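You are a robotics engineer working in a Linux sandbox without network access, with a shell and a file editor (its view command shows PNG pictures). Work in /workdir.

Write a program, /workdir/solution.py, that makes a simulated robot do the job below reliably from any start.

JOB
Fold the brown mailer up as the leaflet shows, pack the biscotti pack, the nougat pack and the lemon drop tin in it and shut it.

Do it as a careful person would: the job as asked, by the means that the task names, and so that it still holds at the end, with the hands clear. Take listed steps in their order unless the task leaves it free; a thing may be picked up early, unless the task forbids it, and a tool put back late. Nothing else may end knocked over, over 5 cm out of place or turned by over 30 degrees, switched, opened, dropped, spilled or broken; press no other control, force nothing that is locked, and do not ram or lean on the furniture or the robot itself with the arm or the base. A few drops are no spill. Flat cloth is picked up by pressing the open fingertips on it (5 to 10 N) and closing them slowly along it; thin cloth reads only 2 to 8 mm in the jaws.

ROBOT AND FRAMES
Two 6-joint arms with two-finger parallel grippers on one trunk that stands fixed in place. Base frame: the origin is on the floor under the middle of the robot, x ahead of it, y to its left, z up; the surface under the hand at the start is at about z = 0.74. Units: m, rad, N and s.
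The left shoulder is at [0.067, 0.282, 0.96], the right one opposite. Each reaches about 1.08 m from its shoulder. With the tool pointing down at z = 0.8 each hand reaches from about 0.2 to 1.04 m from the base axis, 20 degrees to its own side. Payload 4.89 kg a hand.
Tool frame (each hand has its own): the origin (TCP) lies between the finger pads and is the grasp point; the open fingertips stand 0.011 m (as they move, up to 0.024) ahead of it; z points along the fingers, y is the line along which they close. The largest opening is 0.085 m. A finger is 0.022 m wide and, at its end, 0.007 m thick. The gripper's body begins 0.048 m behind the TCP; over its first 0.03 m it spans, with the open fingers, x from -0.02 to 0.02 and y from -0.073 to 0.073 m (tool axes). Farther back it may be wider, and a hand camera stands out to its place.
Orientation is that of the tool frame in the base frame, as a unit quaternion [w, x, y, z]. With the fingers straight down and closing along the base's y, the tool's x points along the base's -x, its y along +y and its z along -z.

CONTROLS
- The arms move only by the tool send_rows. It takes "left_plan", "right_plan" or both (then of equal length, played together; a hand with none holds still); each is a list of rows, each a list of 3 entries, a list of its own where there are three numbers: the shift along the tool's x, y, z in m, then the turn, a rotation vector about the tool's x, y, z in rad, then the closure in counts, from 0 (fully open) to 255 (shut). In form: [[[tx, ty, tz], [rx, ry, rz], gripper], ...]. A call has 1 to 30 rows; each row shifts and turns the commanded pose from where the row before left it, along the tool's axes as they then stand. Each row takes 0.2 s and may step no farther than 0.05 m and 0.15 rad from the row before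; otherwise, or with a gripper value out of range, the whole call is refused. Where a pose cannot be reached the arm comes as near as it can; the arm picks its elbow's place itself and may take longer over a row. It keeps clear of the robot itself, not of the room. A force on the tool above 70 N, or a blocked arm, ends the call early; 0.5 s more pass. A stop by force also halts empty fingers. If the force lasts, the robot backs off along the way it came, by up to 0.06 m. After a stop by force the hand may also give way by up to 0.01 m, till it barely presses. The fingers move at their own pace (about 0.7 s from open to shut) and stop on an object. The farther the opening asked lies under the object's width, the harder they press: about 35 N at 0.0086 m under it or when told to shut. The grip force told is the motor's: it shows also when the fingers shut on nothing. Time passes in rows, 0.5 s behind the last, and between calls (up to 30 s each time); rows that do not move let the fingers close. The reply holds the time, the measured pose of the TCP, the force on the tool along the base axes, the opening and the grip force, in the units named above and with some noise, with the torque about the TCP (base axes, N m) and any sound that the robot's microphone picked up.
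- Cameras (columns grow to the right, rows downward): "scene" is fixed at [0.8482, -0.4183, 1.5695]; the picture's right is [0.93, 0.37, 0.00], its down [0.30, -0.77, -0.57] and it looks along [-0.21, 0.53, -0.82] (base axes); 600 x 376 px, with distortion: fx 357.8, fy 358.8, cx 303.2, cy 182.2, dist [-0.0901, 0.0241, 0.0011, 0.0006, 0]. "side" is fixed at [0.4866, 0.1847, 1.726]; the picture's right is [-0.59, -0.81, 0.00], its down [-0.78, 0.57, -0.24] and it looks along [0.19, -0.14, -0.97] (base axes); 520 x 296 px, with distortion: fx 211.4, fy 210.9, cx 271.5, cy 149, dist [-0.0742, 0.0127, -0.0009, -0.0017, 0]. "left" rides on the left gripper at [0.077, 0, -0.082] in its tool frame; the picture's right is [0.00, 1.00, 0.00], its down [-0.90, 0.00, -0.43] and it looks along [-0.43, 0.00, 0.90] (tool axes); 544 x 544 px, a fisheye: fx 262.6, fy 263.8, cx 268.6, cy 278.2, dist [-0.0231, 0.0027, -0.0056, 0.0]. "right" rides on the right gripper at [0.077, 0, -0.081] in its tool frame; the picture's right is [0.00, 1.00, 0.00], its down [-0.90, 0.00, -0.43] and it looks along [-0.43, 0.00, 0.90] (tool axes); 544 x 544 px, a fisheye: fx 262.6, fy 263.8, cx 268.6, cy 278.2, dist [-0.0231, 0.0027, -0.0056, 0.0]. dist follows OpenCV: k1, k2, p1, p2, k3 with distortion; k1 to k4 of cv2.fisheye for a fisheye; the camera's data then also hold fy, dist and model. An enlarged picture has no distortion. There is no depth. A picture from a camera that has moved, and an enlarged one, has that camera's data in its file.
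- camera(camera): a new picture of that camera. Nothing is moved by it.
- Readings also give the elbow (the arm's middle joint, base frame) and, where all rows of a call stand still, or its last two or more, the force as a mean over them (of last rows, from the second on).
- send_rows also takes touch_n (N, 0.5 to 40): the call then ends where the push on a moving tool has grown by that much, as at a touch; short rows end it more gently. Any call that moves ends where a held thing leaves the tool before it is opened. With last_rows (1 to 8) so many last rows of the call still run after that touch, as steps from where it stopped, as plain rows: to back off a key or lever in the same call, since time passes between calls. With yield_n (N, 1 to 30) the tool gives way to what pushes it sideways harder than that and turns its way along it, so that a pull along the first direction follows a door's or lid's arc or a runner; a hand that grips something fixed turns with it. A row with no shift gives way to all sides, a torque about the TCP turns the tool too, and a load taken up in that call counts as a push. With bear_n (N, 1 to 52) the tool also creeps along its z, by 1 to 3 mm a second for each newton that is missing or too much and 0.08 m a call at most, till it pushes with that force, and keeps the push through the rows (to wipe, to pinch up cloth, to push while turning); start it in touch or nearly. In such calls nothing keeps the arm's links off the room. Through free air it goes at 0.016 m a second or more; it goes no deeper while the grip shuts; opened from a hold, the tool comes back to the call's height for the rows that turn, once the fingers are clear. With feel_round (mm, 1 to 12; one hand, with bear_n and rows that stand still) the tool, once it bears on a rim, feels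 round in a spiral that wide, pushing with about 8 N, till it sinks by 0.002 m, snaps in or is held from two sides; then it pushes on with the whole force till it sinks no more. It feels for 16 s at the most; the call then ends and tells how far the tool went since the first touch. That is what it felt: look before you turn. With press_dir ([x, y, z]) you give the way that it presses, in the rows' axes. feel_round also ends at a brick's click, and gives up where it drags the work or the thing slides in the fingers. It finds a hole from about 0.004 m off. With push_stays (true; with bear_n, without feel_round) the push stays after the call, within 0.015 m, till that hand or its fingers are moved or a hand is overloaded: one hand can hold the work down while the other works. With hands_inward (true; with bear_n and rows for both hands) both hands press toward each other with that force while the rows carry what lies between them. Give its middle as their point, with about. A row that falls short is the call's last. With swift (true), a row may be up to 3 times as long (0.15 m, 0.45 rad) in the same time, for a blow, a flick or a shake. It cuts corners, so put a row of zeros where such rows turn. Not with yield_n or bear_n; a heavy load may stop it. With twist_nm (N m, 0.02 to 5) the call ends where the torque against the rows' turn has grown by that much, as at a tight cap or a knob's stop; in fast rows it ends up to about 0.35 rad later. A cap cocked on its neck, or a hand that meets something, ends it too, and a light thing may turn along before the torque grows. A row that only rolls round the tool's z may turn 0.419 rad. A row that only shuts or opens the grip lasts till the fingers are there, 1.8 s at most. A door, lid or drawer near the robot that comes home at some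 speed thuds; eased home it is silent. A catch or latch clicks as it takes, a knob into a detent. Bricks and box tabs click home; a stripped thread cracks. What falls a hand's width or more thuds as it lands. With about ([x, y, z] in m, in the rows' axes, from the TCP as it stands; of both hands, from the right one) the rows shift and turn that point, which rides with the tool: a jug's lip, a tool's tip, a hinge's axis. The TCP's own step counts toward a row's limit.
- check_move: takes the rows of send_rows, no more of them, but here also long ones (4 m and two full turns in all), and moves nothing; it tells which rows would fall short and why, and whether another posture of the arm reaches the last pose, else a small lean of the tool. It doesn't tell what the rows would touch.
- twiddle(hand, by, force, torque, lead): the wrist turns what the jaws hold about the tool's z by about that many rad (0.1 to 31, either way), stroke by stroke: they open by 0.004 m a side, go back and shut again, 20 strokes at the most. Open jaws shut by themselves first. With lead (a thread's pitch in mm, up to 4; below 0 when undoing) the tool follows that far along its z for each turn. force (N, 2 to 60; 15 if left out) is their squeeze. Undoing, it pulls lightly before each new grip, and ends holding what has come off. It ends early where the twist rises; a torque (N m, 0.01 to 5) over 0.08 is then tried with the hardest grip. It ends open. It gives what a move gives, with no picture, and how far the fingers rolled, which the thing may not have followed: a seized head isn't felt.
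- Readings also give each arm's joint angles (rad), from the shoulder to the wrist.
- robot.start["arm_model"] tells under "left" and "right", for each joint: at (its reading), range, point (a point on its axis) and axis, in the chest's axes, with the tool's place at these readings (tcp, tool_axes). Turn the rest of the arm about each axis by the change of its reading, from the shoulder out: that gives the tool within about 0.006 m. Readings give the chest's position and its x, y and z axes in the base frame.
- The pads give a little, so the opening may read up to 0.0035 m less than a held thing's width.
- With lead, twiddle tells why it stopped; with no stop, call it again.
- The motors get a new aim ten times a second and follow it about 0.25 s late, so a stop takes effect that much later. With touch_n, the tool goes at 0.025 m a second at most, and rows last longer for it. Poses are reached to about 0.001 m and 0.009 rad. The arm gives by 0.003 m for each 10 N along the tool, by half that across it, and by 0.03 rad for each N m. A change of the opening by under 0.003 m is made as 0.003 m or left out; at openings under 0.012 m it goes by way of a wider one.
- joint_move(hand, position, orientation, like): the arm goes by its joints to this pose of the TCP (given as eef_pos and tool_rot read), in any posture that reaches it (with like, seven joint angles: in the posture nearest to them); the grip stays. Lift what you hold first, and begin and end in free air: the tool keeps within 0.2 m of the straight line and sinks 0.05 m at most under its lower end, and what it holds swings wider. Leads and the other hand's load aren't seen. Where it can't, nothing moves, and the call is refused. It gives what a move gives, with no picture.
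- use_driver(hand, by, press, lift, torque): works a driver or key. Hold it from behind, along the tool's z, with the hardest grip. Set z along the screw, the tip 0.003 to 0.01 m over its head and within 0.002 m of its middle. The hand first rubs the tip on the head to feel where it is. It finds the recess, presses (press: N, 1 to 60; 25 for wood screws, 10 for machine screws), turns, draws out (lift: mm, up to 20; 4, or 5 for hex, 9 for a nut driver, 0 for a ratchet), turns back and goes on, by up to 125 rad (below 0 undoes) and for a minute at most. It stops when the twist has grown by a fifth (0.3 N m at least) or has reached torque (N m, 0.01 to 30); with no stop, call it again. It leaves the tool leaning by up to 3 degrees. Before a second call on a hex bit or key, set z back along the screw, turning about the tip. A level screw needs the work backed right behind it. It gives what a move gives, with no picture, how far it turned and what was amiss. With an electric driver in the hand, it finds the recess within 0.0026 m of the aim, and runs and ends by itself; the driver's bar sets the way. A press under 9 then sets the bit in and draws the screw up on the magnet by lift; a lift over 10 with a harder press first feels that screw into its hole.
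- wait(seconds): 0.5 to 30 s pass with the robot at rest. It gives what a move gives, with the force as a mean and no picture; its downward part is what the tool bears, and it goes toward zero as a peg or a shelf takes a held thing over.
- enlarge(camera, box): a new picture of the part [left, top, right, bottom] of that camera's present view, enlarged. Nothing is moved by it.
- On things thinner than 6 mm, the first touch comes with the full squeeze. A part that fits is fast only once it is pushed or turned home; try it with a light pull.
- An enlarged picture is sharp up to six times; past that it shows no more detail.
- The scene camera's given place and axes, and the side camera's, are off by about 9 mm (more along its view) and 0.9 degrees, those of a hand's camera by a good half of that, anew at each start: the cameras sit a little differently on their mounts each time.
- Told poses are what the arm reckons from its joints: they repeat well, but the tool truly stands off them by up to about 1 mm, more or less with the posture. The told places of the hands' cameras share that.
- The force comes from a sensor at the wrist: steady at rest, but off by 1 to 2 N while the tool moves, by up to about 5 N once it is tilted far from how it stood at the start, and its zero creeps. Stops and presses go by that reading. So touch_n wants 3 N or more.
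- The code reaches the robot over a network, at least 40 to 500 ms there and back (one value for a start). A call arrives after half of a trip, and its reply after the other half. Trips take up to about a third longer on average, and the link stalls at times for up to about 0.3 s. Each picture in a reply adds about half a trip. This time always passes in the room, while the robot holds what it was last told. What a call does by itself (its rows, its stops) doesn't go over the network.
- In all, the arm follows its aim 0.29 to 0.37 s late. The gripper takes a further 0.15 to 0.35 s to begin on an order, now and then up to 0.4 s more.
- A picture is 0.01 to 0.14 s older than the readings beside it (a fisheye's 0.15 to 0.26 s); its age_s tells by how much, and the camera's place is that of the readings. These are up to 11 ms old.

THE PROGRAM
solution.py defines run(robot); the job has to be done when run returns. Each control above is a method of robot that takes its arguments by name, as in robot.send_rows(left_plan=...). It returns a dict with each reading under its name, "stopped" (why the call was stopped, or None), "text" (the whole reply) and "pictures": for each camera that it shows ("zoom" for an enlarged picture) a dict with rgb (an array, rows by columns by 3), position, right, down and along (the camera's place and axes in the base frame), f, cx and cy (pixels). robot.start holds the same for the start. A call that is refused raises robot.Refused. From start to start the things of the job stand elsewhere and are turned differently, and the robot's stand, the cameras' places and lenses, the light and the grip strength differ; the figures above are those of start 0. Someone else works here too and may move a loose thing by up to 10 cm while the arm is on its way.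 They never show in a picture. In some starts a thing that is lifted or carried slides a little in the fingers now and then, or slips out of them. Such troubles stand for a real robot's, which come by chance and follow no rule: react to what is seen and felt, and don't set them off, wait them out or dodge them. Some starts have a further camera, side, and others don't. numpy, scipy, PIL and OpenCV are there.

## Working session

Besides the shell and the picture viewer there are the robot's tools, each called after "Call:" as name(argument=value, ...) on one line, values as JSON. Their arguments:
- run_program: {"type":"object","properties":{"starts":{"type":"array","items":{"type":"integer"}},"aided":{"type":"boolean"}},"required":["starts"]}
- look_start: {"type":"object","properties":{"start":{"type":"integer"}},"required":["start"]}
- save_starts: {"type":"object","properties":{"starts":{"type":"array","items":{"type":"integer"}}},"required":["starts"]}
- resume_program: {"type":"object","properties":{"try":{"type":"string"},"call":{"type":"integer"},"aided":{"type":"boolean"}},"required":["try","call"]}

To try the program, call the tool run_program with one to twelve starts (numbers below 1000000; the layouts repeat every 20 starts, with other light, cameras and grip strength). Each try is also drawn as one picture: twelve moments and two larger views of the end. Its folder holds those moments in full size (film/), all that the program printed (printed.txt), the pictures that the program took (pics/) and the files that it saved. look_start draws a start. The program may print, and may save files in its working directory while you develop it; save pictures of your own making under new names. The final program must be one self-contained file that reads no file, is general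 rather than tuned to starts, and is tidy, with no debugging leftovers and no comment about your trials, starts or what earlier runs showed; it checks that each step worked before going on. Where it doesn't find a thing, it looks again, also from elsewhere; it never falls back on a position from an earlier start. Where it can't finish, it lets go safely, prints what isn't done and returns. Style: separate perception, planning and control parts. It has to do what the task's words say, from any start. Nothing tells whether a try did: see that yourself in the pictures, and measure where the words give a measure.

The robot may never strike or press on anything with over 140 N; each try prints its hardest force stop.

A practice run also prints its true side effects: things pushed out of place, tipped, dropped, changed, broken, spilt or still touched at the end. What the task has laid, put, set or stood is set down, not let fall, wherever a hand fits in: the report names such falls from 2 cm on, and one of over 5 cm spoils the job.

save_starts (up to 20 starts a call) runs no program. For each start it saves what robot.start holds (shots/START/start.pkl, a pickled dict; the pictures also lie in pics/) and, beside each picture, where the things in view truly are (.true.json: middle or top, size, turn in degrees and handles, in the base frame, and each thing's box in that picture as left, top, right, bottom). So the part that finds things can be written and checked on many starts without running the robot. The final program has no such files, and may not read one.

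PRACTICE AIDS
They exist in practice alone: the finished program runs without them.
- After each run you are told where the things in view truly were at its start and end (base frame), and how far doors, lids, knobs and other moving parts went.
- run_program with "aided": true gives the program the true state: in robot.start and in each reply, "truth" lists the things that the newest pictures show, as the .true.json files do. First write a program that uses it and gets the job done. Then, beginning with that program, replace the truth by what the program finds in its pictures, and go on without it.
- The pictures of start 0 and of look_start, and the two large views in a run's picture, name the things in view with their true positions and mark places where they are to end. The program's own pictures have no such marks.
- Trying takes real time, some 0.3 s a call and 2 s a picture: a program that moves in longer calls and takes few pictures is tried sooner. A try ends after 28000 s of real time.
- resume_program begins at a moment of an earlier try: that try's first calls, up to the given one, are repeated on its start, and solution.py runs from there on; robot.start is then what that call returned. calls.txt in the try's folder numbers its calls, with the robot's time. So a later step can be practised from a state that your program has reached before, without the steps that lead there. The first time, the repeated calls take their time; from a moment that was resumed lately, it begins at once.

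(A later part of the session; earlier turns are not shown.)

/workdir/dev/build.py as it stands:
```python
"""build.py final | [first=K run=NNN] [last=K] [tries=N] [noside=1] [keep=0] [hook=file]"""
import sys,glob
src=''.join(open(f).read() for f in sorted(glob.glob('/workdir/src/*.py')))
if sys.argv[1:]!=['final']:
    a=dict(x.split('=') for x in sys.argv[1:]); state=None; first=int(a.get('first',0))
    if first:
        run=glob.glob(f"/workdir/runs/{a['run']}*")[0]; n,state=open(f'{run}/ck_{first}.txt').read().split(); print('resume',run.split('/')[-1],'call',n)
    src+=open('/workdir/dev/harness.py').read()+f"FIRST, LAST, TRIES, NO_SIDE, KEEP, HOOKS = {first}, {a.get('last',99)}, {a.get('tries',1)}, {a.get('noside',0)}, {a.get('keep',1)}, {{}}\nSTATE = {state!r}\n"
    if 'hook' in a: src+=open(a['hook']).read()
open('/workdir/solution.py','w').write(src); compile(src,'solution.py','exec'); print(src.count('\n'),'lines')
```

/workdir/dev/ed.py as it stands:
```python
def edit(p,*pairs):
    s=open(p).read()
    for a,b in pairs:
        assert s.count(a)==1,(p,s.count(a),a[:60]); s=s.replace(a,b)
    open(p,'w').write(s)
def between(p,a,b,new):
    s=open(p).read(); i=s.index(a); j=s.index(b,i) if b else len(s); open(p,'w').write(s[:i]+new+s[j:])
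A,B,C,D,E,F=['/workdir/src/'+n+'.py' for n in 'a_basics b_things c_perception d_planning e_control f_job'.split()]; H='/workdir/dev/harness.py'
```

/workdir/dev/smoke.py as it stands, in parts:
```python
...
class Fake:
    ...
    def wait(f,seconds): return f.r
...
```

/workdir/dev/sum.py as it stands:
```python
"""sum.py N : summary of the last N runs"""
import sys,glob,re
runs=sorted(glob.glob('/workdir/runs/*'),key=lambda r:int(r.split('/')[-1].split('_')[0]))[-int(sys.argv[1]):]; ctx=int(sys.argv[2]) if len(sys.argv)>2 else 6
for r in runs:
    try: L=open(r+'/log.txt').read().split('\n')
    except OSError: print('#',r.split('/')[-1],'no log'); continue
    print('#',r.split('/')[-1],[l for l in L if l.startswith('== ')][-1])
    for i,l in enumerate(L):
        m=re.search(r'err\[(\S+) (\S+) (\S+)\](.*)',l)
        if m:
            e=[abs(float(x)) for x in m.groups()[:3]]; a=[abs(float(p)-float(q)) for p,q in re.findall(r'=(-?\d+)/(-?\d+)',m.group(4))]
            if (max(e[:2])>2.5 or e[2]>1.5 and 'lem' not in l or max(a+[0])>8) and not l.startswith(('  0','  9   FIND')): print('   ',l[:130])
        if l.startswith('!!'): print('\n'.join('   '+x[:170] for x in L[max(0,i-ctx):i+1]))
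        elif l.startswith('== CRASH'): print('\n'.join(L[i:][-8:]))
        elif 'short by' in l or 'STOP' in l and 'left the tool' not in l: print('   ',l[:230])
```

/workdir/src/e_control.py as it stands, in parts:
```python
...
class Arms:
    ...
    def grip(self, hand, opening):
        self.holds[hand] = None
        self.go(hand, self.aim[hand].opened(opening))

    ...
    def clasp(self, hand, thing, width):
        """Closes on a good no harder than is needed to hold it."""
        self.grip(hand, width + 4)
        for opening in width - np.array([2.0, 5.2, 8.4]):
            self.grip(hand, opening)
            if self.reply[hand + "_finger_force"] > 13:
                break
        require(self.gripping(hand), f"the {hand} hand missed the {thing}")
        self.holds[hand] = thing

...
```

```bash
cd /workdir && grep -E "^ ?(5[6-9]|6[0-9]|7[0-9]|8[0-9]) " runs/062_start213/log.txt | cut -c1-120; grep -h -B1 -A1 "clasp.*STOP" runs/06*/log.txt | cut -c1-70; grep -h "clasp.*w4[56] " runs/06*/log.txt runs/055*/log.txt | awk '{print $(NF-1),$NF}' | tr '\n' ' '; sed -n 61,66p runs/062_start213/calls.txt; ls runs/062_start213/pics | sed -n 100,103p; grep -h "prise_front" runs/062*/log.txt | grep -c ease;  grep -h -A1 "ease<prise_front" runs/062*/log.txt | grep LOOK | awk '{print $7}' | tr '\n' ' '
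```

```text
 56 arrive<travel L[-252 12 200]w85 R[236 -91 200]w85
 57 arrive<travel L[-254 12 275]w0 R[256 -105 87]w78
 58   CONF lem err[-1.1 0.1 -1.5]
 59 arrive<travel R[257 -105 42]w78
 60 pick<set_up R[257 -105 13]w78
 62 grip<clasp R[257 -105 5]w50 g0
 63 grip<clasp R[257 -105 7]w54 g1 STOP  the held thing left the tool; the commanded pose is now the measured 
 64 grip<clasp R[257 -105 5]w46 g33
 65   CONF lem err[1.1 -2.1 1.6]
 66 pick<set_up R[257 -105 19]w45 STOP  the held thing left the tool; the commanded pose is now the measured 
 67 let_go R[257 -105 89]w45
 68 arrive<travel L[-253 12 200]w85 R[236 -91 200]w85
 72   LOOK mai err[-0.3 1.4 -0.1] bare0.00 0.2s
 73 arrive<travel L[-253 12 200]w85 R[236 -90 200]w85 box[0 -1]0
 74 arrive<travel L[-254 13 275]w0 R[257 -107 88]w78
 75   CONF lem err[-0.7 0.2 -1.9]
 76 arrive<travel R[257 -107 44]w78
 77 pick<set_up R[257 -107 13]w78
 79 grip<clasp R[258 -107 6]w50 g0
 80 grip<clasp R[258 -107 5]w46 g3 STOP  the held thing left the tool; the commanded pose is now the measured 
 81 grip<clasp R[257 -107 6]w50 g2 STOP  the held thing left the tool; the commanded pose is now the measured 
 82 grip<clasp R[258 -107 6]w46 g5 STOP  the held thing left the tool; the commanded pose is now the measured 
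 83 grip<clasp R[258 -107 6]w46 g4
 84 grip<clasp R[258 -107 6]w46 g19
 85   CONF lem err[1.6 -1.8 1.4]
 86 pick<set_up R[258 -107 22]w46 lem[257 -107 16]-7
 87 arrive<travel R[415 -139 37]w46 lem[415 -138 31]-52
 88   CONF lem err[1.3 -2.3 1.8]
 89 arrive<set_down R[414 -139 19]w46 lem[415 -137 13]-52
 22 grip<clasp R[-91 -276 5]w50 g0
 23 grip<clasp R[-91 -276 5]w46 g13 STOP  the held thing left the tool
 24 grip<clasp R[-91 -276 5]w46 g2
--
 62 grip<clasp R[257 -105 5]w50 g0
 63 grip<clasp R[257 -105 7]w54 g1 STOP  the held thing left the tool;
 64 grip<clasp R[257 -105 5]w46 g33
--
 79 grip<clasp R[258 -107 6]w50 g0
 80 grip<clasp R[258 -107 5]w46 g3 STOP  the held thing left the tool;
 81 grip<clasp R[257 -107 6]w50 g2 STOP  the held thing left the tool;
 82 grip<clasp R[258 -107 6]w46 g5 STOP  the held thing left the tool;
 83 grip<clasp R[258 -107 6]w46 g4
203 -0]78 5]w45 g15 6]w46 g34 5]w46 g2 6]w46 g20 the measured 5]w46 g2 5]w46 g22 5]w45 g1 5]w45 g18 5]w46 g33 the measured the measured 6]w46 g4 6]w46 g19 5]w46 g17 5]w46 g18 5]w46 g3 5]w46 g20 5]w46 g3 5]w46 g20 61 85.0 s camera
62 86.5 s send_rows
63 88.7 s send_rows
64 89.6 s send_rows
65 89.7 s camera
66 90.6 s send_rows
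148_right.png
149_zoom.json
149_zoom.png
150_zoom.json
9
f=20/20 f=20/20 f=20/20 f=19/20 f=20/20 f=20/20 f=19/20 f=21/20 f=19/20 
```

```bash
cd /workdir && python3 - <<'EOF'
exec(open('dev/ed.py').read())
edit(E,("""np.array([2.0, 5.2, 8.4]):
            self.grip(hand, opening)
""","""np.array([5.2, 8.4]):
            self.grip(hand, opening)
            self.wait(0.5)
"""))
EOF
python3 dev/build.py tries=4 && python3 dev/smoke.py 12 0 2>&1 | tail -2
```

```text
1840 lines
297 calls 
== END (call 516, 0 s)
```

Call:
run_program(starts=[200,203,205,208,216,217,219], aided=true)

```text
start 200: the program ran to its end; ended at 871 s after 566 calls; force stops 0; side effects: none; picture: runs/063_start200/film.png
truly, at the start (base frame, m): brown mailer middle [0.639, -0.028, 0.741], turned 56.0 degrees; biscotti pack middle [0.522, 0.213, 0.751], turned 3.0 degrees; brown mailer inside top [0.636, -0.025, 0.743], turned 56.0 degrees; nougat pack middle [0.718, 0.262, 0.749], turned -99.0 degrees; lemon drop tin middle [0.705, -0.239, 0.75], turned 160.0 degrees; brown mailer left wall top middle [0.549, -0.16, 0.741], turned to 0.0 degrees (shut 90.0, open 0.0); brown mailer left inner wall middle [0.531, -0.186, 0.741], turned to 0.0 degrees (shut 90.0, open 0.0); brown mailer left outer wall middle [0.567, -0.133, 0.741], turned to -0.0 degrees (shut 90.0, open 0.0); brown mailer left back ear middle [0.505, -0.08, 0.741], turned to 0.0 degrees (shut 90.0, open 0.0); brown mailer left front ear middle [0.64, -0.172, 0.741], turned to -0.0 degrees (shut 90.0, open 0.0); brown mailer left lid wing middle [0.442, -0.024, 0.741], turned to 0.0 degrees (shut 90.0, open 0.0); brown mailer back wall middle [0.57, 0.019, 0.741], turned to -0.0 degrees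 (shut 90.0, open 0.0); brown mailer front wall middle [0.707, -0.074, 0.741], turned to 0.0 degrees (shut 90.0, open 0.0); brown mailer right lid wing middle [0.563, 0.155, 0.741], turned to 0.0 degrees (shut 90.0, open 0.0); brown mailer right back ear middle [0.638, 0.116, 0.741], turned to 0.0 degrees (shut 90.0, open 0.0); brown mailer lid middle [0.503, 0.065, 0.741], turned to -0.0 degrees (shut 90.0, open 0.0)
truly, at the end (base frame, m): brown mailer middle [0.567, -0.001, 0.741], turned -88.0 degrees; biscotti pack middle [0.565, 0.024, 0.754], turned -89.0 degrees; brown mailer inside top [0.571, -0.001, 0.743], turned -88.0 degrees; nougat pack middle [0.565, 0.023, 0.774], turned -88.0 degrees; lemon drop tin middle [0.568, -0.06, 0.753], turned 170.0 degrees; brown mailer left wall top middle [0.565, 0.094, 0.799], turned to 93.5 degrees (shut 90.0, open 0.0); brown mailer right wall top middle [0.57, -0.096, 0.799], turned to 92.9 degrees (shut 90.0, open 0.0); brown mailer right front ear middle [0.54, -0.097, 0.769], turned to 89.5 degrees (shut 90.0, open 0.0); brown mailer left outer wall middle [0.565, 0.098, 0.771], turned to 89.5 degrees (shut 90.0, open 0.0); brown mailer right outer wall middle [0.57, -0.099, 0.771], turned to 89.5 degrees (shut 90.0, open 0.0); brown mailer left front ear middle [0.534, 0.093, 0.769], turned to 89.5 degrees (shut 90.0, open 0.0); brown mailer left lid wing middle [0.566, 0.087, 0.776], turned to 88.9 degrees (shut 90.0, open 0.0); brown mailer right lid wing middle [0.571, -0.088, 0.776], turned to 90.2 degrees (shut 90.0, open 0.0); brown mailer left inner wall middle [0.565, 0.09, 0.771], turned to 85.8 degrees (shut 90.0, open 0.0); brown mailer right inner wall middle [0.57, -0.092, 0.771], turned to 86.4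 degrees (shut 90.0, open 0.0); brown mailer left back ear middle [0.594, 0.095, 0.769], turned to 89.5 degrees (shut 90.0, open 0.0)
truly, parts that move: brown mailer left wall top turns from 90 (shut) to 0 (open) degrees: 0 at the start, -1.8 to 98.8 on the way, 93.5 at the end; brown mailer left inner wall turns from 90 (shut) to 0 (open) degrees: 0 at the start, -1.3 to 106.1 on the way, 85.8 at the end; brown mailer left outer wall turns from 90 (shut) to 0 (open) degrees: -0 at the start, -6.2 to 90.4 on the way, 89.5 at the end; brown mailer left back ear turns from 90 (shut) to 0 (open) degrees: 0 at the start, -0.8 to 148.5 on the way, 89.5 at the end; brown mailer left front ear turns from 90 (shut) to 0 (open) degrees: -0 at the start, -7.1 to 147.6 on the way, 89.5 at the end; brown mailer left lid wing turns from 90 (shut) to 0 (open) degrees: 0 at the start, 0 to 150.1 on the way, 88.9 at the end; brown mailer back wall turns from 90 (shut) to 0 (open) degrees: -0 at the start, -0 to 91.1 on the way, 91.1 at the end; brown mailer front wall turns from 90 (shut) to 0 (open) degrees: 0 at the start, 0 to 139.8 on the way, 89.3 at the end

start 203: the program ran to its end; ended at 538 s after 300 calls; force stops 1, the hardest at 70 N; side effects: none; picture: runs/063_start203/film.png
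truly, at the start (base frame, m): brown mailer middle [0.543, 0.061, 0.741], turned -61.0 degrees; biscotti pack middle [0.453, 0.393, 0.751], turned -165.0 degrees; brown mailer inside top [0.546, 0.063, 0.743], turned -61.0 degrees; nougat pack middle [0.59, 0.364, 0.749], turned -154.0 degrees; lemon drop tin middle [0.591, -0.251, 0.75], turned 14.0 degrees; brown mailer right outer wall middle [0.604, -0.051, 0.741], turned to -0.0 degrees (shut 90.0, open 0.0); brown mailer right wall top middle [0.62, -0.079, 0.741], turned to 0.0 degrees (shut 90.0, open 0.0); brown mailer right inner wall middle [0.635, -0.107, 0.741], turned to 0.0 degrees (shut 90.0, open 0.0); brown mailer right front ear middle [0.528, -0.083, 0.741], turned to -0.0 degrees (shut 90.0, open 0.0); brown mailer left lid wing middle [0.635, 0.235, 0.741], turned to 0.0 degrees (shut 90.0, open 0.0); brown mailer right back ear middle [0.671, -0.004, 0.741], turned to 0.0 degrees (shut 90.0, open 0.0); brown mailer left back ear middle [0.557, 0.204, 0.741], turned to 0.0 degrees (shut 90.0, open 0.0); brown mailer front wall middle [0.47, 0.021, 0.741], turned to 0.0 degrees (shut 90.0, open 0.0); brown mailer left inner wall middle [0.451, 0.229, 0.741], turned to 0.0 degrees (shut 90.0, open 0.0); brown mailer back wall middle [0.616, 0.101, 0.741], turned to -0.0 degrees (shut 90.0, open 0.0); brown mailer left wall top middle [0.466, 0.201, 0.741], turned to 0.0 degrees (shut 90.0, open 0.0)
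truly, at the end (base frame, m): brown mailer middle [0.508, 0.079, 0.741], turned -89.0 degrees; biscotti pack middle [0.453, 0.393, 0.751], turned -165.0 degrees; brown mailer inside top [0.512, 0.079, 0.743], turned -89.0 degrees; nougat pack middle [0.636, 0.395, 0.749], turned -180.0 degrees; lemon drop tin middle [0.591, -0.251, 0.75], turned 14.0 degrees; brown mailer left inner wall middle [0.504, 0.271, 0.742], turned to -0.0 degrees (shut 90.0, open 0.0); brown mailer right inner wall middle [0.512, -0.112, 0.742], turned to -0.0 degrees (shut 90.0, open 0.0); brown mailer left wall top middle [0.505, 0.239, 0.742], turned to 0.0 degrees (shut 90.0, open 0.0); brown mailer right wall top middle [0.512, -0.081, 0.742], turned to 0.0 degrees (shut 90.0, open 0.0); brown mailer right front ear middle [0.477, -0.017, 0.772], turned to 88.1 degrees (shut 90.0, open 0.0); brown mailer left front ear middle [0.473, 0.174, 0.772], turned to 87.8 degrees (shut 90.0, open 0.0); brown mailer left outer wall middle [0.506, 0.207, 0.742], turned to 0.1 degrees (shut 90.0, open 0.0); brown mailer right outer wall middle [0.511, -0.048, 0.742], turned to 0.1 degrees (shut 90.0, open 0.0); brown mailer left lid wing middle [0.632, 0.19, 0.826], turned to 0.0 degrees (shut 90.0, open 0.0); brown mailer left back ear middle [0.56, 0.177, 0.778], turned to 86.4 degrees (shut 90.0, open 0.0); brown mailer right back ear middle [0.564, -0.017, 0.778], turned to 83.1 degrees (shut 90.0, open 0.0)
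truly, parts that move: brown mailer right outer wall turns from 90 (shut) to 0 (open) degrees: -0 at the start, -0 to 0.5 on the way, 0.1 at the end; brown mailer right wall top turns from 90 (shut) to 0 (open) degrees: 0 at the start, 0 to 0 on the way, 0 at the end; brown mailer right inner wall turns from 90 (shut) to 0 (open) degrees: 0 at the start, 0 to 0 on the way, -0 at the end; brown mailer right front ear turns from 90 (shut) to 0 (open) degrees: -0 at the start, -7.1 to 149.6 on the way, 88.1 at the end; brown mailer left lid wing turns from 90 (shut) to 0 (open) degrees: 0 at the start, 0 to 0 on the way, 0 at the end; brown mailer right back ear turns from 90 (shut) to 0 (open) degrees: 0 at the start, -0.8 to 143.7 on the way, 83.1 at the end; brown mailer left back ear turns from 90 (shut) to 0 (open) degrees: 0 at the start, -0.8 to 146.3 on the way, 86.4 at the end; brown mailer front wall turns from 90 (shut) to 0 (open) degrees: 0 at the start, 0 to 139.8 on the way, 83.3 at the end
While trying to fold the left ears in: an ear does not stay folded.
While trying to fold the left ears in: an ear does not stay folded.
While trying to fold the left ears in: an ear does not stay folded.
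While trying to fold the left ears in: a hand ran into something.

start 205: the program ran to its end; ended at 979 s after 565 calls; force stops 0; side effects: none; picture: runs/063_start205/film.png
truly, at the start (base frame, m): brown mailer middle [0.581, 0.019, 0.741], turned 59.0 degrees; biscotti pack middle [0.532, 0.403, 0.751], turned 130.0 degrees; brown mailer inside top [0.577, 0.021, 0.743], turned 59.0 degrees; nougat pack middle [0.503, 0.286, 0.749], turned -6.0 degrees; lemon drop tin middle [0.648, -0.183, 0.75], turned 89.0 degrees; brown mailer left front ear middle [0.59, -0.125, 0.741], turned to -0.0 degrees (shut 90.0, open 0.0); brown mailer left wall top middle [0.499, -0.119, 0.741], turned to 0.0 degrees (shut 90.0, open 0.0); brown mailer left outer wall middle [0.515, -0.091, 0.741], turned to -0.0 degrees (shut 90.0, open 0.0); brown mailer left inner wall middle [0.482, -0.146, 0.741], turned to 0.0 degrees (shut 90.0, open 0.0); brown mailer front wall middle [0.652, -0.024, 0.741], turned to 0.0 degrees (shut 90.0, open 0.0); brown mailer left back ear middle [0.45, -0.041, 0.741], turned to 0.0 degrees (shut 90.0, open 0.0); brown mailer right lid wing middle [0.495, 0.196, 0.741], turned to 0.0 degrees (shut 90.0, open 0.0); brown mailer back wall middle [0.509, 0.061, 0.741], turned to -0.0 degrees (shut 90.0, open 0.0); brown mailer right back ear middle [0.572, 0.162, 0.741], turned to 0.0 degrees (shut 90.0, open 0.0); brown mailer right inner wall middle [0.679, 0.183, 0.741], turned to 0.0 degrees (shut 90.0, open 0.0); brown mailer right front ear middle [0.712, 0.078, 0.741], turned to -0.0 degrees (shut 90.0, open 0.0)
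truly, at the end (base frame, m): brown mailer middle [0.569, -0.005, 0.741], turned -90.0 degrees; biscotti pack middle [0.569, 0.021, 0.754], turned 89.0 degrees; brown mailer inside top [0.573, -0.005, 0.743], turned -90.0 degrees; nougat pack middle [0.568, 0.021, 0.774], turned -90.0 degrees; lemon drop tin middle [0.567, -0.062, 0.753], turned 88.0 degrees; brown mailer right wall top middle [0.568, -0.1, 0.799], turned to 92.5 degrees (shut 90.0, open 0.0); brown mailer left wall top middle [0.57, 0.09, 0.799], turned to 93.3 degrees (shut 90.0, open 0.0); brown mailer right outer wall middle [0.568, -0.104, 0.771], turned to 89.5 degrees (shut 90.0, open 0.0); brown mailer right front ear middle [0.537, -0.1, 0.769], turned to 89.5 degrees (shut 90.0, open 0.0); brown mailer left front ear middle [0.539, 0.09, 0.769], turned to 89.5 degrees (shut 90.0, open 0.0); brown mailer left outer wall middle [0.57, 0.093, 0.771], turned to 89.5 degrees (shut 90.0, open 0.0); brown mailer right lid wing middle [0.569, -0.092, 0.776], turned to 90.6 degrees (shut 90.0, open 0.0); brown mailer right inner wall middle [0.568, -0.097, 0.771], turned to 86.8 degrees (shut 90.0, open 0.0); brown mailer left lid wing middle [0.57, 0.082, 0.776], turned to 89.7 degrees (shut 90.0, open 0.0); brown mailer left inner wall middle [0.57, 0.086, 0.771], turned to 86.0 degrees (shut 90.0, open 0.0); brown mailer right back ear middle [0.598, -0.101, 0.769], turned to 89.5 degrees (shut 90.0, open 0.0)
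truly, parts that move: brown mailer left front ear turns from 90 (shut) to 0 (open) degrees: -0 at the start, -7.2 to 147.3 on the way, 89.5 at the end; brown mailer left wall top turns from 90 (shut) to 0 (open) degrees: 0 at the start, -1.7 to 98.2 on the way, 93.3 at the end; brown mailer left outer wall turns from 90 (shut) to 0 (open) degrees: -0 at the start, -6.5 to 90.4 on the way, 89.5 at the end; brown mailer left inner wall turns from 90 (shut) to 0 (open) degrees: 0 at the start, -1.3 to 106.7 on the way, 86 at the end; brown mailer front wall turns from 90 (shut) to 0 (open) degrees: 0 at the start, 0 to 139.9 on the way, 89.2 at the end; brown mailer left back ear turns from 90 (shut) to 0 (open) degrees: 0 at the start, -0.7 to 148.5 on the way, 89.5 at the end; brown mailer right lid wing turns from 90 (shut) to 0 (open) degrees: 0 at the start, 0 to 153 on the way, 90.6 at the end; brown mailer back wall turns from 90 (shut) to 0 (open) degrees: -0 at the start, -0 to 91.2 on the way, 91.2 at the end

start 208: the program ran to its end; ended at 419 s after 273 calls; force stops 0; side effects: none; picture: runs/063_start208/film.png
truly, at the start (base frame, m): brown mailer middle [0.739, 0.012, 0.741], turned -155.0 degrees; biscotti pack middle [0.627, 0.322, 0.751], turned 53.0 degrees; brown mailer inside top [0.741, 0.009, 0.743], turned -155.0 degrees; nougat pack middle [0.826, 0.317, 0.749], turned 178.0 degrees; lemon drop tin middle [0.714, -0.289, 0.75], turned 39.0 degrees; brown mailer right lid wing middle [0.71, -0.183, 0.741], turned to 0.0 degrees (shut 90.0, open 0.0); brown mailer right back ear middle [0.666, -0.112, 0.741], turned to 0.0 degrees (shut 90.0, open 0.0); brown mailer right inner wall middle [0.565, -0.068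, 0.741], turned to 0.0 degrees (shut 90.0, open 0.0); brown mailer right wall top middle [0.594, -0.055, 0.741], turned to 0.0 degrees (shut 90.0, open 0.0); brown mailer right outer wall middle [0.624, -0.041, 0.741], turned to -0.0 degrees (shut 90.0, open 0.0); brown mailer lid middle [0.808, -0.137, 0.741], turned to -0.0 degrees (shut 90.0, open 0.0); brown mailer tuck flap middle [0.841, -0.208, 0.741], turned to -0.0 degrees (shut 90.0, open 0.0); brown mailer back wall middle [0.774, -0.063, 0.741], turned to -0.0 degrees (shut 90.0, open 0.0); brown mailer right front ear middle [0.597, 0.037, 0.741], turned to -0.0 degrees (shut 90.0, open 0.0); brown mailer left lid wing middle [0.907, -0.092, 0.741], turned to 0.0 degrees (shut 90.0, open 0.0); brown mailer front wall middle [0.705, 0.087, 0.741], turned to 0.0 degrees (shut 90.0, open 0.0)
truly, at the end (base frame, m): brown mailer middle [0.558, -0.027, 0.742], turned -99.0 degrees; biscotti pack middle [0.628, 0.323, 0.751], turned -180.0 degrees; brown mailer inside top [0.562, -0.028, 0.743], turned -99.0 degrees; nougat pack middle [0.826, 0.317, 0.749], turned 178.0 degrees; lemon drop tin middle [0.729, -0.304, 0.75], turned -6.0 degrees; brown mailer right inner wall middle [0.528, -0.217, 0.742], turned to -0.0 degrees (shut 90.0, open 0.0); brown mailer left front ear middle [0.519, 0.099, 0.769], turned to -1.0 degrees (shut 90.0, open 0.0); brown mailer right wall top middle [0.533, -0.185, 0.742], turned to -0.0 degrees (shut 90.0, open 0.0); brown mailer left inner wall middle [0.588, 0.162, 0.742], turned to 0.0 degrees (shut 90.0, open 0.0); brown mailer right front ear middle [0.482, -0.136, 0.769], turned to -1.0 degrees (shut 90.0, open 0.0); brown mailer left wall top middle [0.583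, 0.131, 0.742], turned to 0.0 degrees (shut 90.0, open 0.0); brown mailer right outer wall middle [0.538, -0.153, 0.742], turned to 0.3 degrees (shut 90.0, open 0.0); brown mailer left outer wall middle [0.578, 0.099, 0.742], turned to 0.1 degrees (shut 90.0, open 0.0); brown mailer right back ear middle [0.62, -0.157, 0.742], turned to 0.1 degrees (shut 90.0, open 0.0); brown mailer left back ear middle [0.657, 0.077, 0.742], turned to 0.1 degrees (shut 90.0, open 0.0); brown mailer right lid wing middle [0.704, -0.16, 0.742], turned to 0.1 degrees (shut 90.0, open 0.0)
truly, parts that move: brown mailer right lid wing turns from 90 (shut) to 0 (open) degrees: 0 at the start, 0 to 0.1 on the way, 0.1 at the end; brown mailer right back ear turns from 90 (shut) to 0 (open) degrees: 0 at the start, 0 to 0.1 on the way, 0.1 at the end; brown mailer right inner wall turns from 90 (shut) to 0 (open) degrees: 0 at the start, 0 to 0 on the way, -0 at the end; brown mailer right wall top turns from 90 (shut) to 0 (open) degrees: 0 at the start, 0 to 0 on the way, -0 at the end; brown mailer right outer wall turns from 90 (shut) to 0 (open) degrees: -0 at the start, -0 to 0.7 on the way, 0.3 at the end; brown mailer lid turns from 90 (shut) to 0 (open) degrees: -0 at the start, -0 to 0.5 on the way, 0.1 at the end; brown mailer tuck flap turns from 90 (shut) to 0 (open) degrees: -0 at the start, -0 to -0 on the way, 0 at the end; brown mailer back wall turns from 90 (shut) to 0 (open) degrees: -0 at the start, -0 to 1.1 on the way, -0 at the end
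While trying to fold the back wall up: the lid does not rest on the finger.
While trying to fold the back wall up: the lid does not rest on the finger.
While trying to fold the back wall up: the lid does not rest on the finger.
While trying to fold the back wall up: the lid does not rest on the finger.

start 216: the program ran to its end; ended at 894 s after 561 calls; force stops 0; side effects: none; picture: runs/063_start216/film.png
truly, at the start (base frame, m): brown mailer middle [0.716, -0.027, 0.741], turned -110.0 degrees; biscotti pack middle [0.734, 0.272, 0.751], turned 59.0 degrees; brown mailer inside top [0.719, -0.028, 0.743], turned -110.0 degrees; nougat pack middle [0.903, 0.101, 0.749], turned 70.0 degrees; lemon drop tin middle [0.715, -0.319, 0.75], turned 74.0 degrees; brown mailer right inner wall middle [0.649, -0.207, 0.741], turned to 0.0 degrees (shut 90.0, open 0.0); brown mailer right wall top middle [0.66, -0.177, 0.741], turned to 0.0 degrees (shut 90.0, open 0.0); brown mailer right outer wall middle [0.671, -0.147, 0.741], turned to -0.0 degrees (shut 90.0, open 0.0); brown mailer right back ear middle [0.751, -0.167, 0.741], turned to 0.0 degrees (shut 90.0, open 0.0); brown mailer right front ear middle [0.598, -0.11, 0.741], turned to -0.0 degrees (shut 90.0, open 0.0); brown mailer right lid wing middle [0.832, -0.186, 0.741], turned to 0.0 degrees (shut 90.0, open 0.0); brown mailer back wall middle [0.793, -0.056, 0.741], turned to -0.0 degrees (shut 90.0, open 0.0); brown mailer left inner wall middle [0.782, 0.153, 0.741], turned to 0.0 degrees (shut 90.0, open 0.0); brown mailer left front ear middle [0.68, 0.113, 0.741], turned to -0.0 degrees (shut 90.0, open 0.0); brown mailer left wall top middle [0.771, 0.123,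 0.741], turned to 0.0 degrees (shut 90.0, open 0.0); brown mailer front wall middle [0.638, 0.002, 0.741], turned to 0.0 degrees (shut 90.0, open 0.0)
truly, at the end (base frame, m): brown mailer middle [0.556, -0.001, 0.741], turned -85.0 degrees; biscotti pack middle [0.552, 0.023, 0.754], turned 95.0 degrees; brown mailer inside top [0.56, 0.0, 0.743], turned -85.0 degrees; nougat pack middle [0.552, 0.024, 0.774], turned 95.0 degrees; lemon drop tin middle [0.56, -0.057, 0.753], turned 126.0 degrees; brown mailer left wall top middle [0.548, 0.094, 0.799], turned to 93.3 degrees (shut 90.0, open 0.0); brown mailer right wall top middle [0.564, -0.095, 0.799], turned to 92.6 degrees (shut 90.0, open 0.0); brown mailer right front ear middle [0.533, -0.098, 0.769], turned to 89.5 degrees (shut 90.0, open 0.0); brown mailer left outer wall middle [0.548, 0.098, 0.771], turned to 89.5 degrees (shut 90.0, open 0.0); brown mailer right outer wall middle [0.564, -0.099, 0.771], turned to 89.5 degrees (shut 90.0, open 0.0); brown mailer left front ear middle [0.518, 0.092, 0.769], turned to 89.5 degrees (shut 90.0, open 0.0); brown mailer left lid wing middle [0.55, 0.086, 0.776], turned to 90.0 degrees (shut 90.0, open 0.0); brown mailer left inner wall middle [0.549, 0.091, 0.771], turned to 86.0 degrees (shut 90.0, open 0.0); brown mailer right lid wing middle [0.564, -0.087, 0.776], turned to 89.9 degrees (shut 90.0, open 0.0); brown mailer right inner wall middle [0.564, -0.092, 0.771], turned to 86.7 degrees (shut 90.0, open 0.0); brown mailer left back ear middle [0.578, 0.097, 0.769], turned to 89.5 degrees (shut 90.0, open 0.0)
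truly, parts that move: brown mailer right inner wall turns from 90 (shut) to 0 (open) degrees: 0 at the start, 0 to 109.8 on the way, 86.7 at the end; brown mailer right wall top turns from 90 (shut) to 0 (open) degrees: 0 at the start, -0.1 to 94.7 on the way, 92.6 at the end; brown mailer right outer wall turns from 90 (shut) to 0 (open) degrees: -0 at the start, -0 to 90.4 on the way, 89.5 at the end; brown mailer right back ear turns from 90 (shut) to 0 (open) degrees: 0 at the start, -0.9 to 145.4 on the way, 89.5 at the end; brown mailer right front ear turns from 90 (shut) to 0 (open) degrees: -0 at the start, -8 to 149.9 on the way, 89.5 at the end; brown mailer right lid wing turns from 90 (shut) to 0 (open) degrees: 0 at the start, 0 to 152 on the way, 89.9 at the end; brown mailer back wall turns from 90 (shut) to 0 (open) degrees: -0 at the start, -0.1 to 91.2 on the way, 91.2 at the end; brown mailer left inner wall turns from 90 (shut) to 0 (open) degrees: 0 at the start, -1.4 to 107.9 on the way, 86 at the end
While trying to fold the left ears in: the right hand missed the front wall.

start 217: the program ran to its end; ended at 996 s after 534 calls; force stops 0; side effects: none; picture: runs/063_start217/film.png
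truly, at the start (base frame, m): brown mailer middle [0.564, 0.042, 0.741], turned -82.0 degrees; biscotti pack middle [0.675, 0.276, 0.751], turned 78.0 degrees; brown mailer inside top [0.568, 0.042, 0.743], turned -82.0 degrees; nougat pack middle [0.77, 0.226, 0.749], turned -71.0 degrees; lemon drop tin middle [0.57, -0.272, 0.75], turned -41.0 degrees; brown mailer right inner wall middle [0.59, -0.148, 0.741], turned to 0.0 degrees (shut 90.0, open 0.0); brown mailer right wall top middle [0.586, -0.117, 0.741], turned to 0.0 degrees (shut 90.0, open 0.0); brown mailer right outer wall middle [0.581, -0.085, 0.741], turned to -0.0 degrees (shut 90.0, open 0.0); brown mailer right front ear middle [0.499, -0.087, 0.741], turned to -0.0 degrees (shut 90.0, open 0.0); brown mailer right back ear middle [0.661, -0.065, 0.741], turned to 0.0 degrees (shut 90.0, open 0.0); brown mailer left inner wall middle [0.538, 0.232, 0.741], turned to 0.0 degrees (shut 90.0, open 0.0); brown mailer left wall top middle [0.542, 0.2, 0.741], turned to 0.0 degrees (shut 90.0, open 0.0); brown mailer left outer wall middle [0.547, 0.168, 0.741], turned to -0.0 degrees (shut 90.0, open 0.0); brown mailer left back ear middle [0.629, 0.17, 0.741], turned to 0.0 degrees (shut 90.0, open 0.0); brown mailer right lid wing middle [0.742, -0.043, 0.741], turned to 0.0 degrees (shut 90.0, open 0.0); brown mailer left front ear middle [0.467, 0.148, 0.741], turned to -0.0 degrees (shut 90.0, open 0.0)
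truly, at the end (base frame, m): brown mailer middle [0.568, -0.005, 0.741], turned -89.0 degrees; biscotti pack middle [0.566, 0.017, 0.754], turned 91.0 degrees; brown mailer inside top [0.572, -0.005, 0.743], turned -89.0 degrees; nougat pack middle [0.565, 0.019, 0.774], turned -90.0 degrees; lemon drop tin middle [0.568, -0.064, 0.753], turned -40.0 degrees; brown mailer right wall top middle [0.569, -0.1, 0.799], turned to 92.9 degrees (shut 90.0, open 0.0); brown mailer left wall top middle [0.567, 0.09, 0.799], turned to 93.4 degrees (shut 90.0, open 0.0); brown mailer right front ear middle [0.539, -0.101, 0.769], turned to 89.5 degrees (shut 90.0, open 0.0); brown mailer left outer wall middle [0.566, 0.093, 0.771], turned to 89.5 degrees (shut 90.0, open 0.0); brown mailer right outer wall middle [0.569, -0.104, 0.771], turned to 89.5 degrees (shut 90.0, open 0.0); brown mailer left front ear middle [0.536, 0.089, 0.769], turned to 89.5 degrees (shut 90.0, open 0.0); brown mailer left lid wing middle [0.567, 0.082, 0.776], turned to 88.9 degrees (shut 90.0, open 0.0); brown mailer right lid wing middle [0.57, -0.092, 0.776], turned to 89.7 degrees (shut 90.0, open 0.0); brown mailer right inner wall middle [0.569, -0.097, 0.771], turned to 86.4 degrees (shut 90.0, open 0.0); brown mailer left inner wall middle [0.567, 0.086, 0.771], turned to 85.9 degrees (shut 90.0, open 0.0); brown mailer left back ear middle [0.596, 0.09, 0.769], turned to 89.5 degrees (shut 90.0, open 0.0)
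truly, parts that move: brown mailer right inner wall turns from 90 (shut) to 0 (open) degrees: 0 at the start, 0 to 102.8 on the way, 86.4 at the end; brown mailer right wall top turns from 90 (shut) to 0 (open) degrees: 0 at the start, 0 to 95 on the way, 92.9 at the end; brown mailer right outer wall turns from 90 (shut) to 0 (open) degrees: -0 at the start, -0 to 90.4 on the way, 89.5 at the end; brown mailer right front ear turns from 90 (shut) to 0 (open) degrees: -0 at the start, -7.4 to 149 on the way, 89.5 at the end; brown mailer right back ear turns from 90 (shut) to 0 (open) degrees: 0 at the start, -1.3 to 144.8 on the way, 89.5 at the end; brown mailer left inner wall turns from 90 (shut) to 0 (open) degrees: 0 at the start, -1.4 to 99.6 on the way, 85.9 at the end; brown mailer left wall top turns from 90 (shut) to 0 (open) degrees: 0 at the start, -1.9 to 98.2 on the way, 93.4 at the end; brown mailer left outer wall turns from 90 (shut) to 0 (open) degrees: -0 at the start, -6.9 to 90.4 on the way, 89.5 at the end

start 219: the program ran to its end; ended at 903 s after 542 calls; force stops 0; side effects: none; picture: runs/063_start219/film.png
truly, at the start (base frame, m): brown mailer middle [0.616, -0.067, 0.741], turned -93.0 degrees; biscotti pack middle [0.58, 0.219, 0.751], turned -58.0 degrees; brown mailer inside top [0.62, -0.068, 0.743], turned -93.0 degrees; nougat pack middle [0.767, 0.113, 0.749], turned 177.0 degrees; lemon drop tin middle [0.811, -0.312, 0.75], turned 165.0 degrees; brown mailer right inner wall middle [0.606, -0.259, 0.741], turned to 0.0 degrees (shut 90.0, open 0.0); brown mailer right front ear middle [0.528, -0.181, 0.741], turned to -0.0 degrees (shut 90.0, open 0.0); brown mailer right wall top middle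 [0.607, -0.227, 0.741], turned to 0.0 degrees (shut 90.0, open 0.0); brown mailer right outer wall middle [0.609, -0.195, 0.741], turned to -0.0 degrees (shut 90.0, open 0.0); brown mailer left inner wall middle [0.627, 0.124, 0.741], turned to 0.0 degrees (shut 90.0, open 0.0); brown mailer left wall top middle [0.625, 0.092, 0.741], turned to 0.0 degrees (shut 90.0, open 0.0); brown mailer left back ear middle [0.704, 0.047, 0.741], turned to 0.0 degrees (shut 90.0, open 0.0); brown mailer left outer wall middle [0.623, 0.06, 0.741], turned to -0.0 degrees (shut 90.0, open 0.0); brown mailer right back ear middle [0.691, -0.19, 0.741], turned to 0.0 degrees (shut 90.0, open 0.0); brown mailer front wall middle [0.533, -0.063, 0.741], turned to 0.0 degrees (shut 90.0, open 0.0); brown mailer left lid wing middle [0.787, 0.032, 0.741], turned to 0.0 degrees (shut 90.0, open 0.0)
truly, at the end (base frame, m): brown mailer middle [0.564, -0.002, 0.741], turned -90.0 degrees; biscotti pack middle [0.563, 0.022, 0.754], turned -91.0 degrees; brown mailer inside top [0.568, -0.002, 0.743], turned -90.0 degrees; nougat pack middle [0.562, 0.023, 0.774], turned 90.0 degrees; lemon drop tin middle [0.564, -0.061, 0.753], turned -149.0 degrees; brown mailer right wall top middle [0.564, -0.097, 0.799], turned to 92.5 degrees (shut 90.0, open 0.0); brown mailer left wall top middle [0.565, 0.093, 0.799], turned to 93.4 degrees (shut 90.0, open 0.0); brown mailer left front ear middle [0.534, 0.093, 0.769], turned to 89.5 degrees (shut 90.0, open 0.0); brown mailer right front ear middle [0.533, -0.097, 0.769], turned to 89.5 degrees (shut 90.0, open 0.0); brown mailer right outer wall middle [0.564, -0.1, 0.771], turned to 89.5 degrees (shut 90.0, open 0.0); brown mailer left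 outer wall middle [0.565, 0.097, 0.771], turned to 89.5 degrees (shut 90.0, open 0.0); brown mailer left lid wing middle [0.566, 0.086, 0.776], turned to 88.9 degrees (shut 90.0, open 0.0); brown mailer right lid wing middle [0.565, -0.089, 0.776], turned to 88.9 degrees (shut 90.0, open 0.0); brown mailer right inner wall middle [0.564, -0.093, 0.771], turned to 86.8 degrees (shut 90.0, open 0.0); brown mailer left inner wall middle [0.565, 0.09, 0.771], turned to 85.9 degrees (shut 90.0, open 0.0); brown mailer right back ear middle [0.594, -0.097, 0.769], turned to 89.5 degrees (shut 90.0, open 0.0)
truly, parts that move: brown mailer right inner wall turns from 90 (shut) to 0 (open) degrees: 0 at the start, 0 to 110.8 on the way, 86.8 at the end; brown mailer right front ear turns from 90 (shut) to 0 (open) degrees: -0 at the start, -8.2 to 148.8 on the way, 89.5 at the end; brown mailer right wall top turns from 90 (shut) to 0 (open) degrees: 0 at the start, 0 to 95 on the way, 92.5 at the end; brown mailer right outer wall turns from 90 (shut) to 0 (open) degrees: -0 at the start, -0 to 90.4 on the way, 89.5 at the end; brown mailer left inner wall turns from 90 (shut) to 0 (open) degrees: 0 at the start, -1.1 to 108 on the way, 85.9 at the end; brown mailer left wall top turns from 90 (shut) to 0 (open) degrees: 0 at the start, -1.6 to 98.1 on the way, 93.4 at the end; brown mailer left back ear turns from 90 (shut) to 0 (open) degrees: 0 at the start, -0.9 to 148.1 on the way, 89.5 at the end; brown mailer left outer wall turns from 90 (shut) to 0 (open) degrees: -0 at the start, -6.4 to 90.4 on the way, 89.5 at the end
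```

```bash
cd /workdir && python3 dev/sum.py 7 5 | grep -v -E "FIND mai|CONF lem|fE=[0-9]+/"
```

```text
# 063_start205 == END (call 565, 979 s)
     27   CONF nou err[2.6 0.1 0.2]
    341   LOOK mai err[0.0 1.4 -0.3] Lout=40/50 bare0.00 1.7s
# 063_start216 == END (call 561, 894 s)
    183   LOOK mai err[-0.3 -0.9 0.3] f=93/83 b=63/62 lid=1/1 bare0.00 4.4s
    188   LOOK mai err[-0.7 -0.7 0.2] f=105/83 b=63/62 bare0.00 2.9s
    218   LOOK mai err[-0.5 -0.0 0.2] f=77/89 b=53/54 bare0.00 2.7s
   == 5 fold the left ears in (call 213, 328 s)
   214 arrive<travel R[69 -53 96]w40
   218   LOOK mai err[-0.5 -0.0 0.2] f=77/89 b=53/54 bare0.00 2.7s
   219 take_front<fold_ears R[51 -64 38]w40 box[0 0]0 tilt1
   220 grip<pinch LF[-0 -6 -2] R[51 -60 38]w7 RF[2 6 4] box[3 -2]-4 f=85
   !! While trying to fold the left ears in: the right hand missed the front wall.
    289   LOOK mai err[-1.1 3.9 -0.1] Rout=40/41 bare0.00 1.5s
    337   LOOK mai err[-0.2 1.5 0.4] Lout=40/51 bare0.00 1.4s
# 063_start219 == END (call 542, 903 s)
    318   LOOK mai err[-0.4 -0.3 0.2] Lout=41/51 bare0.00 1.6s
    541   LOOK mai err[-0.2 -1.1 -0.4] lid=111/91 tuck=90/88 bare0.00 3.0s
# 063_start203 == FAILED 5
   187 push_flap<fold_ears L[-125 -79 34]w0 box[0 1]0
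   188 push_flap<fold_ears L[-74 -28 26]w0 box[0 0]1 LfE=149
   189 wait<push_flap
   190 push_flap<fold_ears L[-177 -27 84]w0 box[0 1]0 LfE=87
   !! While trying to fold the left ears in: an ear does not stay folded.
   225 push_flap<fold_ears L[-125 -79 33]w0
   226 push_flap<fold_ears L[-75 -28 25]w0 RF[1 -1 4] LfE=148
   227 wait<push_flap box[1 0]1
   228 push_flap<fold_ears L[-177 -28 85]w0 box[1 0]0 LfE=87
   !! While trying to fold the left ears in: an ear does not stay folded.
   263 push_flap<fold_ears L[-126 -78 32]w0
   264 push_flap<fold_ears L[-75 -28 25]w0 box[1 0]0 LfE=148
   265 wait<push_flap
   266 push_flap<fold_ears L[-178 -27 85]w0 box[1 1]0 LfE=88
   !! While trying to fold the left ears in: an ear does not stay folded.
    292 push_flap<fold_ears L[-134 106 17]w10 STOP  the force on the tool passed its limit at 70 N (the readings are from
   285 grip<pinch R[50 -57 37]w3
   286 take_front<fold_ears R[50 -54 37]w3 f=89
   290   LOOK mai err[-0.9 -0.6 0.1] b=49/49 bare0.00 1.6s
   291 arrive<push_flap L[-152 124 30]w0
   292 push_flap<fold_ears L[-134 106 17]w10 STOP  the force on the tool passed its limit at 70 N (the readings are from
   !! While trying to fold the left ears in: a hand ran into something.
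# 063_start217 == END (call 534, 996 s)
    313   LOOK mai err[-0.8 0.7 -0.3] Lout=41/50 bare0.00 1.9s
# 063_start200 == END (call 566, 871 s)
    345   LOOK mai err[-0.4 0.2 0.6] Lout=41/52 bare0.00 1.6s
# 063_start208 == FAILED 3
   160 arrive<raise_back R[-4 1 112]w0 box[3 0]-2 tilt1
   161 arrive<hold_base R[-4 1 23]w0 box[4 0]-2 tilt1
   162 hold_base<raise_back R[-4 1 7]w0 box[4 -1]-2
   163 bear<hold_base R[-4 1 4]w0 RF[3 -8 30]
   167   LOOK mai err[0.4 0.1 -0.5] b=0/0 bare0.01 2.0s
   !! While trying to fold the back wall up: the lid does not rest on the finger.
   193 arrive<raise_back R[-4 0 114]w0 box[4 0]-2 tilt1
   194 arrive<hold_base R[-4 1 23]w0
   195 hold_base<raise_back R[-4 1 7]w0 box[5 -1]-2 tilt1
   196 bear<hold_base R[-4 1 4]w0 RF[4 -7 29] box[5 -1]-3
   200   LOOK mai err[-0.1 0.4 0.5] b=1/0 bare0.01 1.9s
   !! While trying to fold the back wall up: the lid does not rest on the finger.
   225 arrive<raise_back R[-4 1 113]w0 box[4 0]-2 tilt1
   226 arrive<hold_base R[-4 0 23]w0 box[4 -1]-2 tilt1
   227 hold_base<raise_back R[-4 1 7]w0
   228 bear<hold_base R[-4 1 5]w0 RF[5 -7 30] box[5 -1]-2
   232   LOOK mai err[-0.4 0.2 0.1] b=1/-0 bare0.01 1.7s
   !! While trying to fold the back wall up: the lid does not rest on the finger.
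   258 arrive<raise_back R[-5 1 114]w0 box[5 -1]-2 tilt1
   259 arrive<hold_base R[-4 1 23]w0 box[5 -1]-2
   260 hold_base<raise_back R[-5 0 8]w0
   261 bear<hold_base R[-5 0 4]w0 RF[4 -6 31]
   265   LOOK mai err[0.4 -0.1 -0.1] b=1/-0 bare0.01 1.8s
   !! While trying to fold the back wall up: the lid does not rest on the finger.
```

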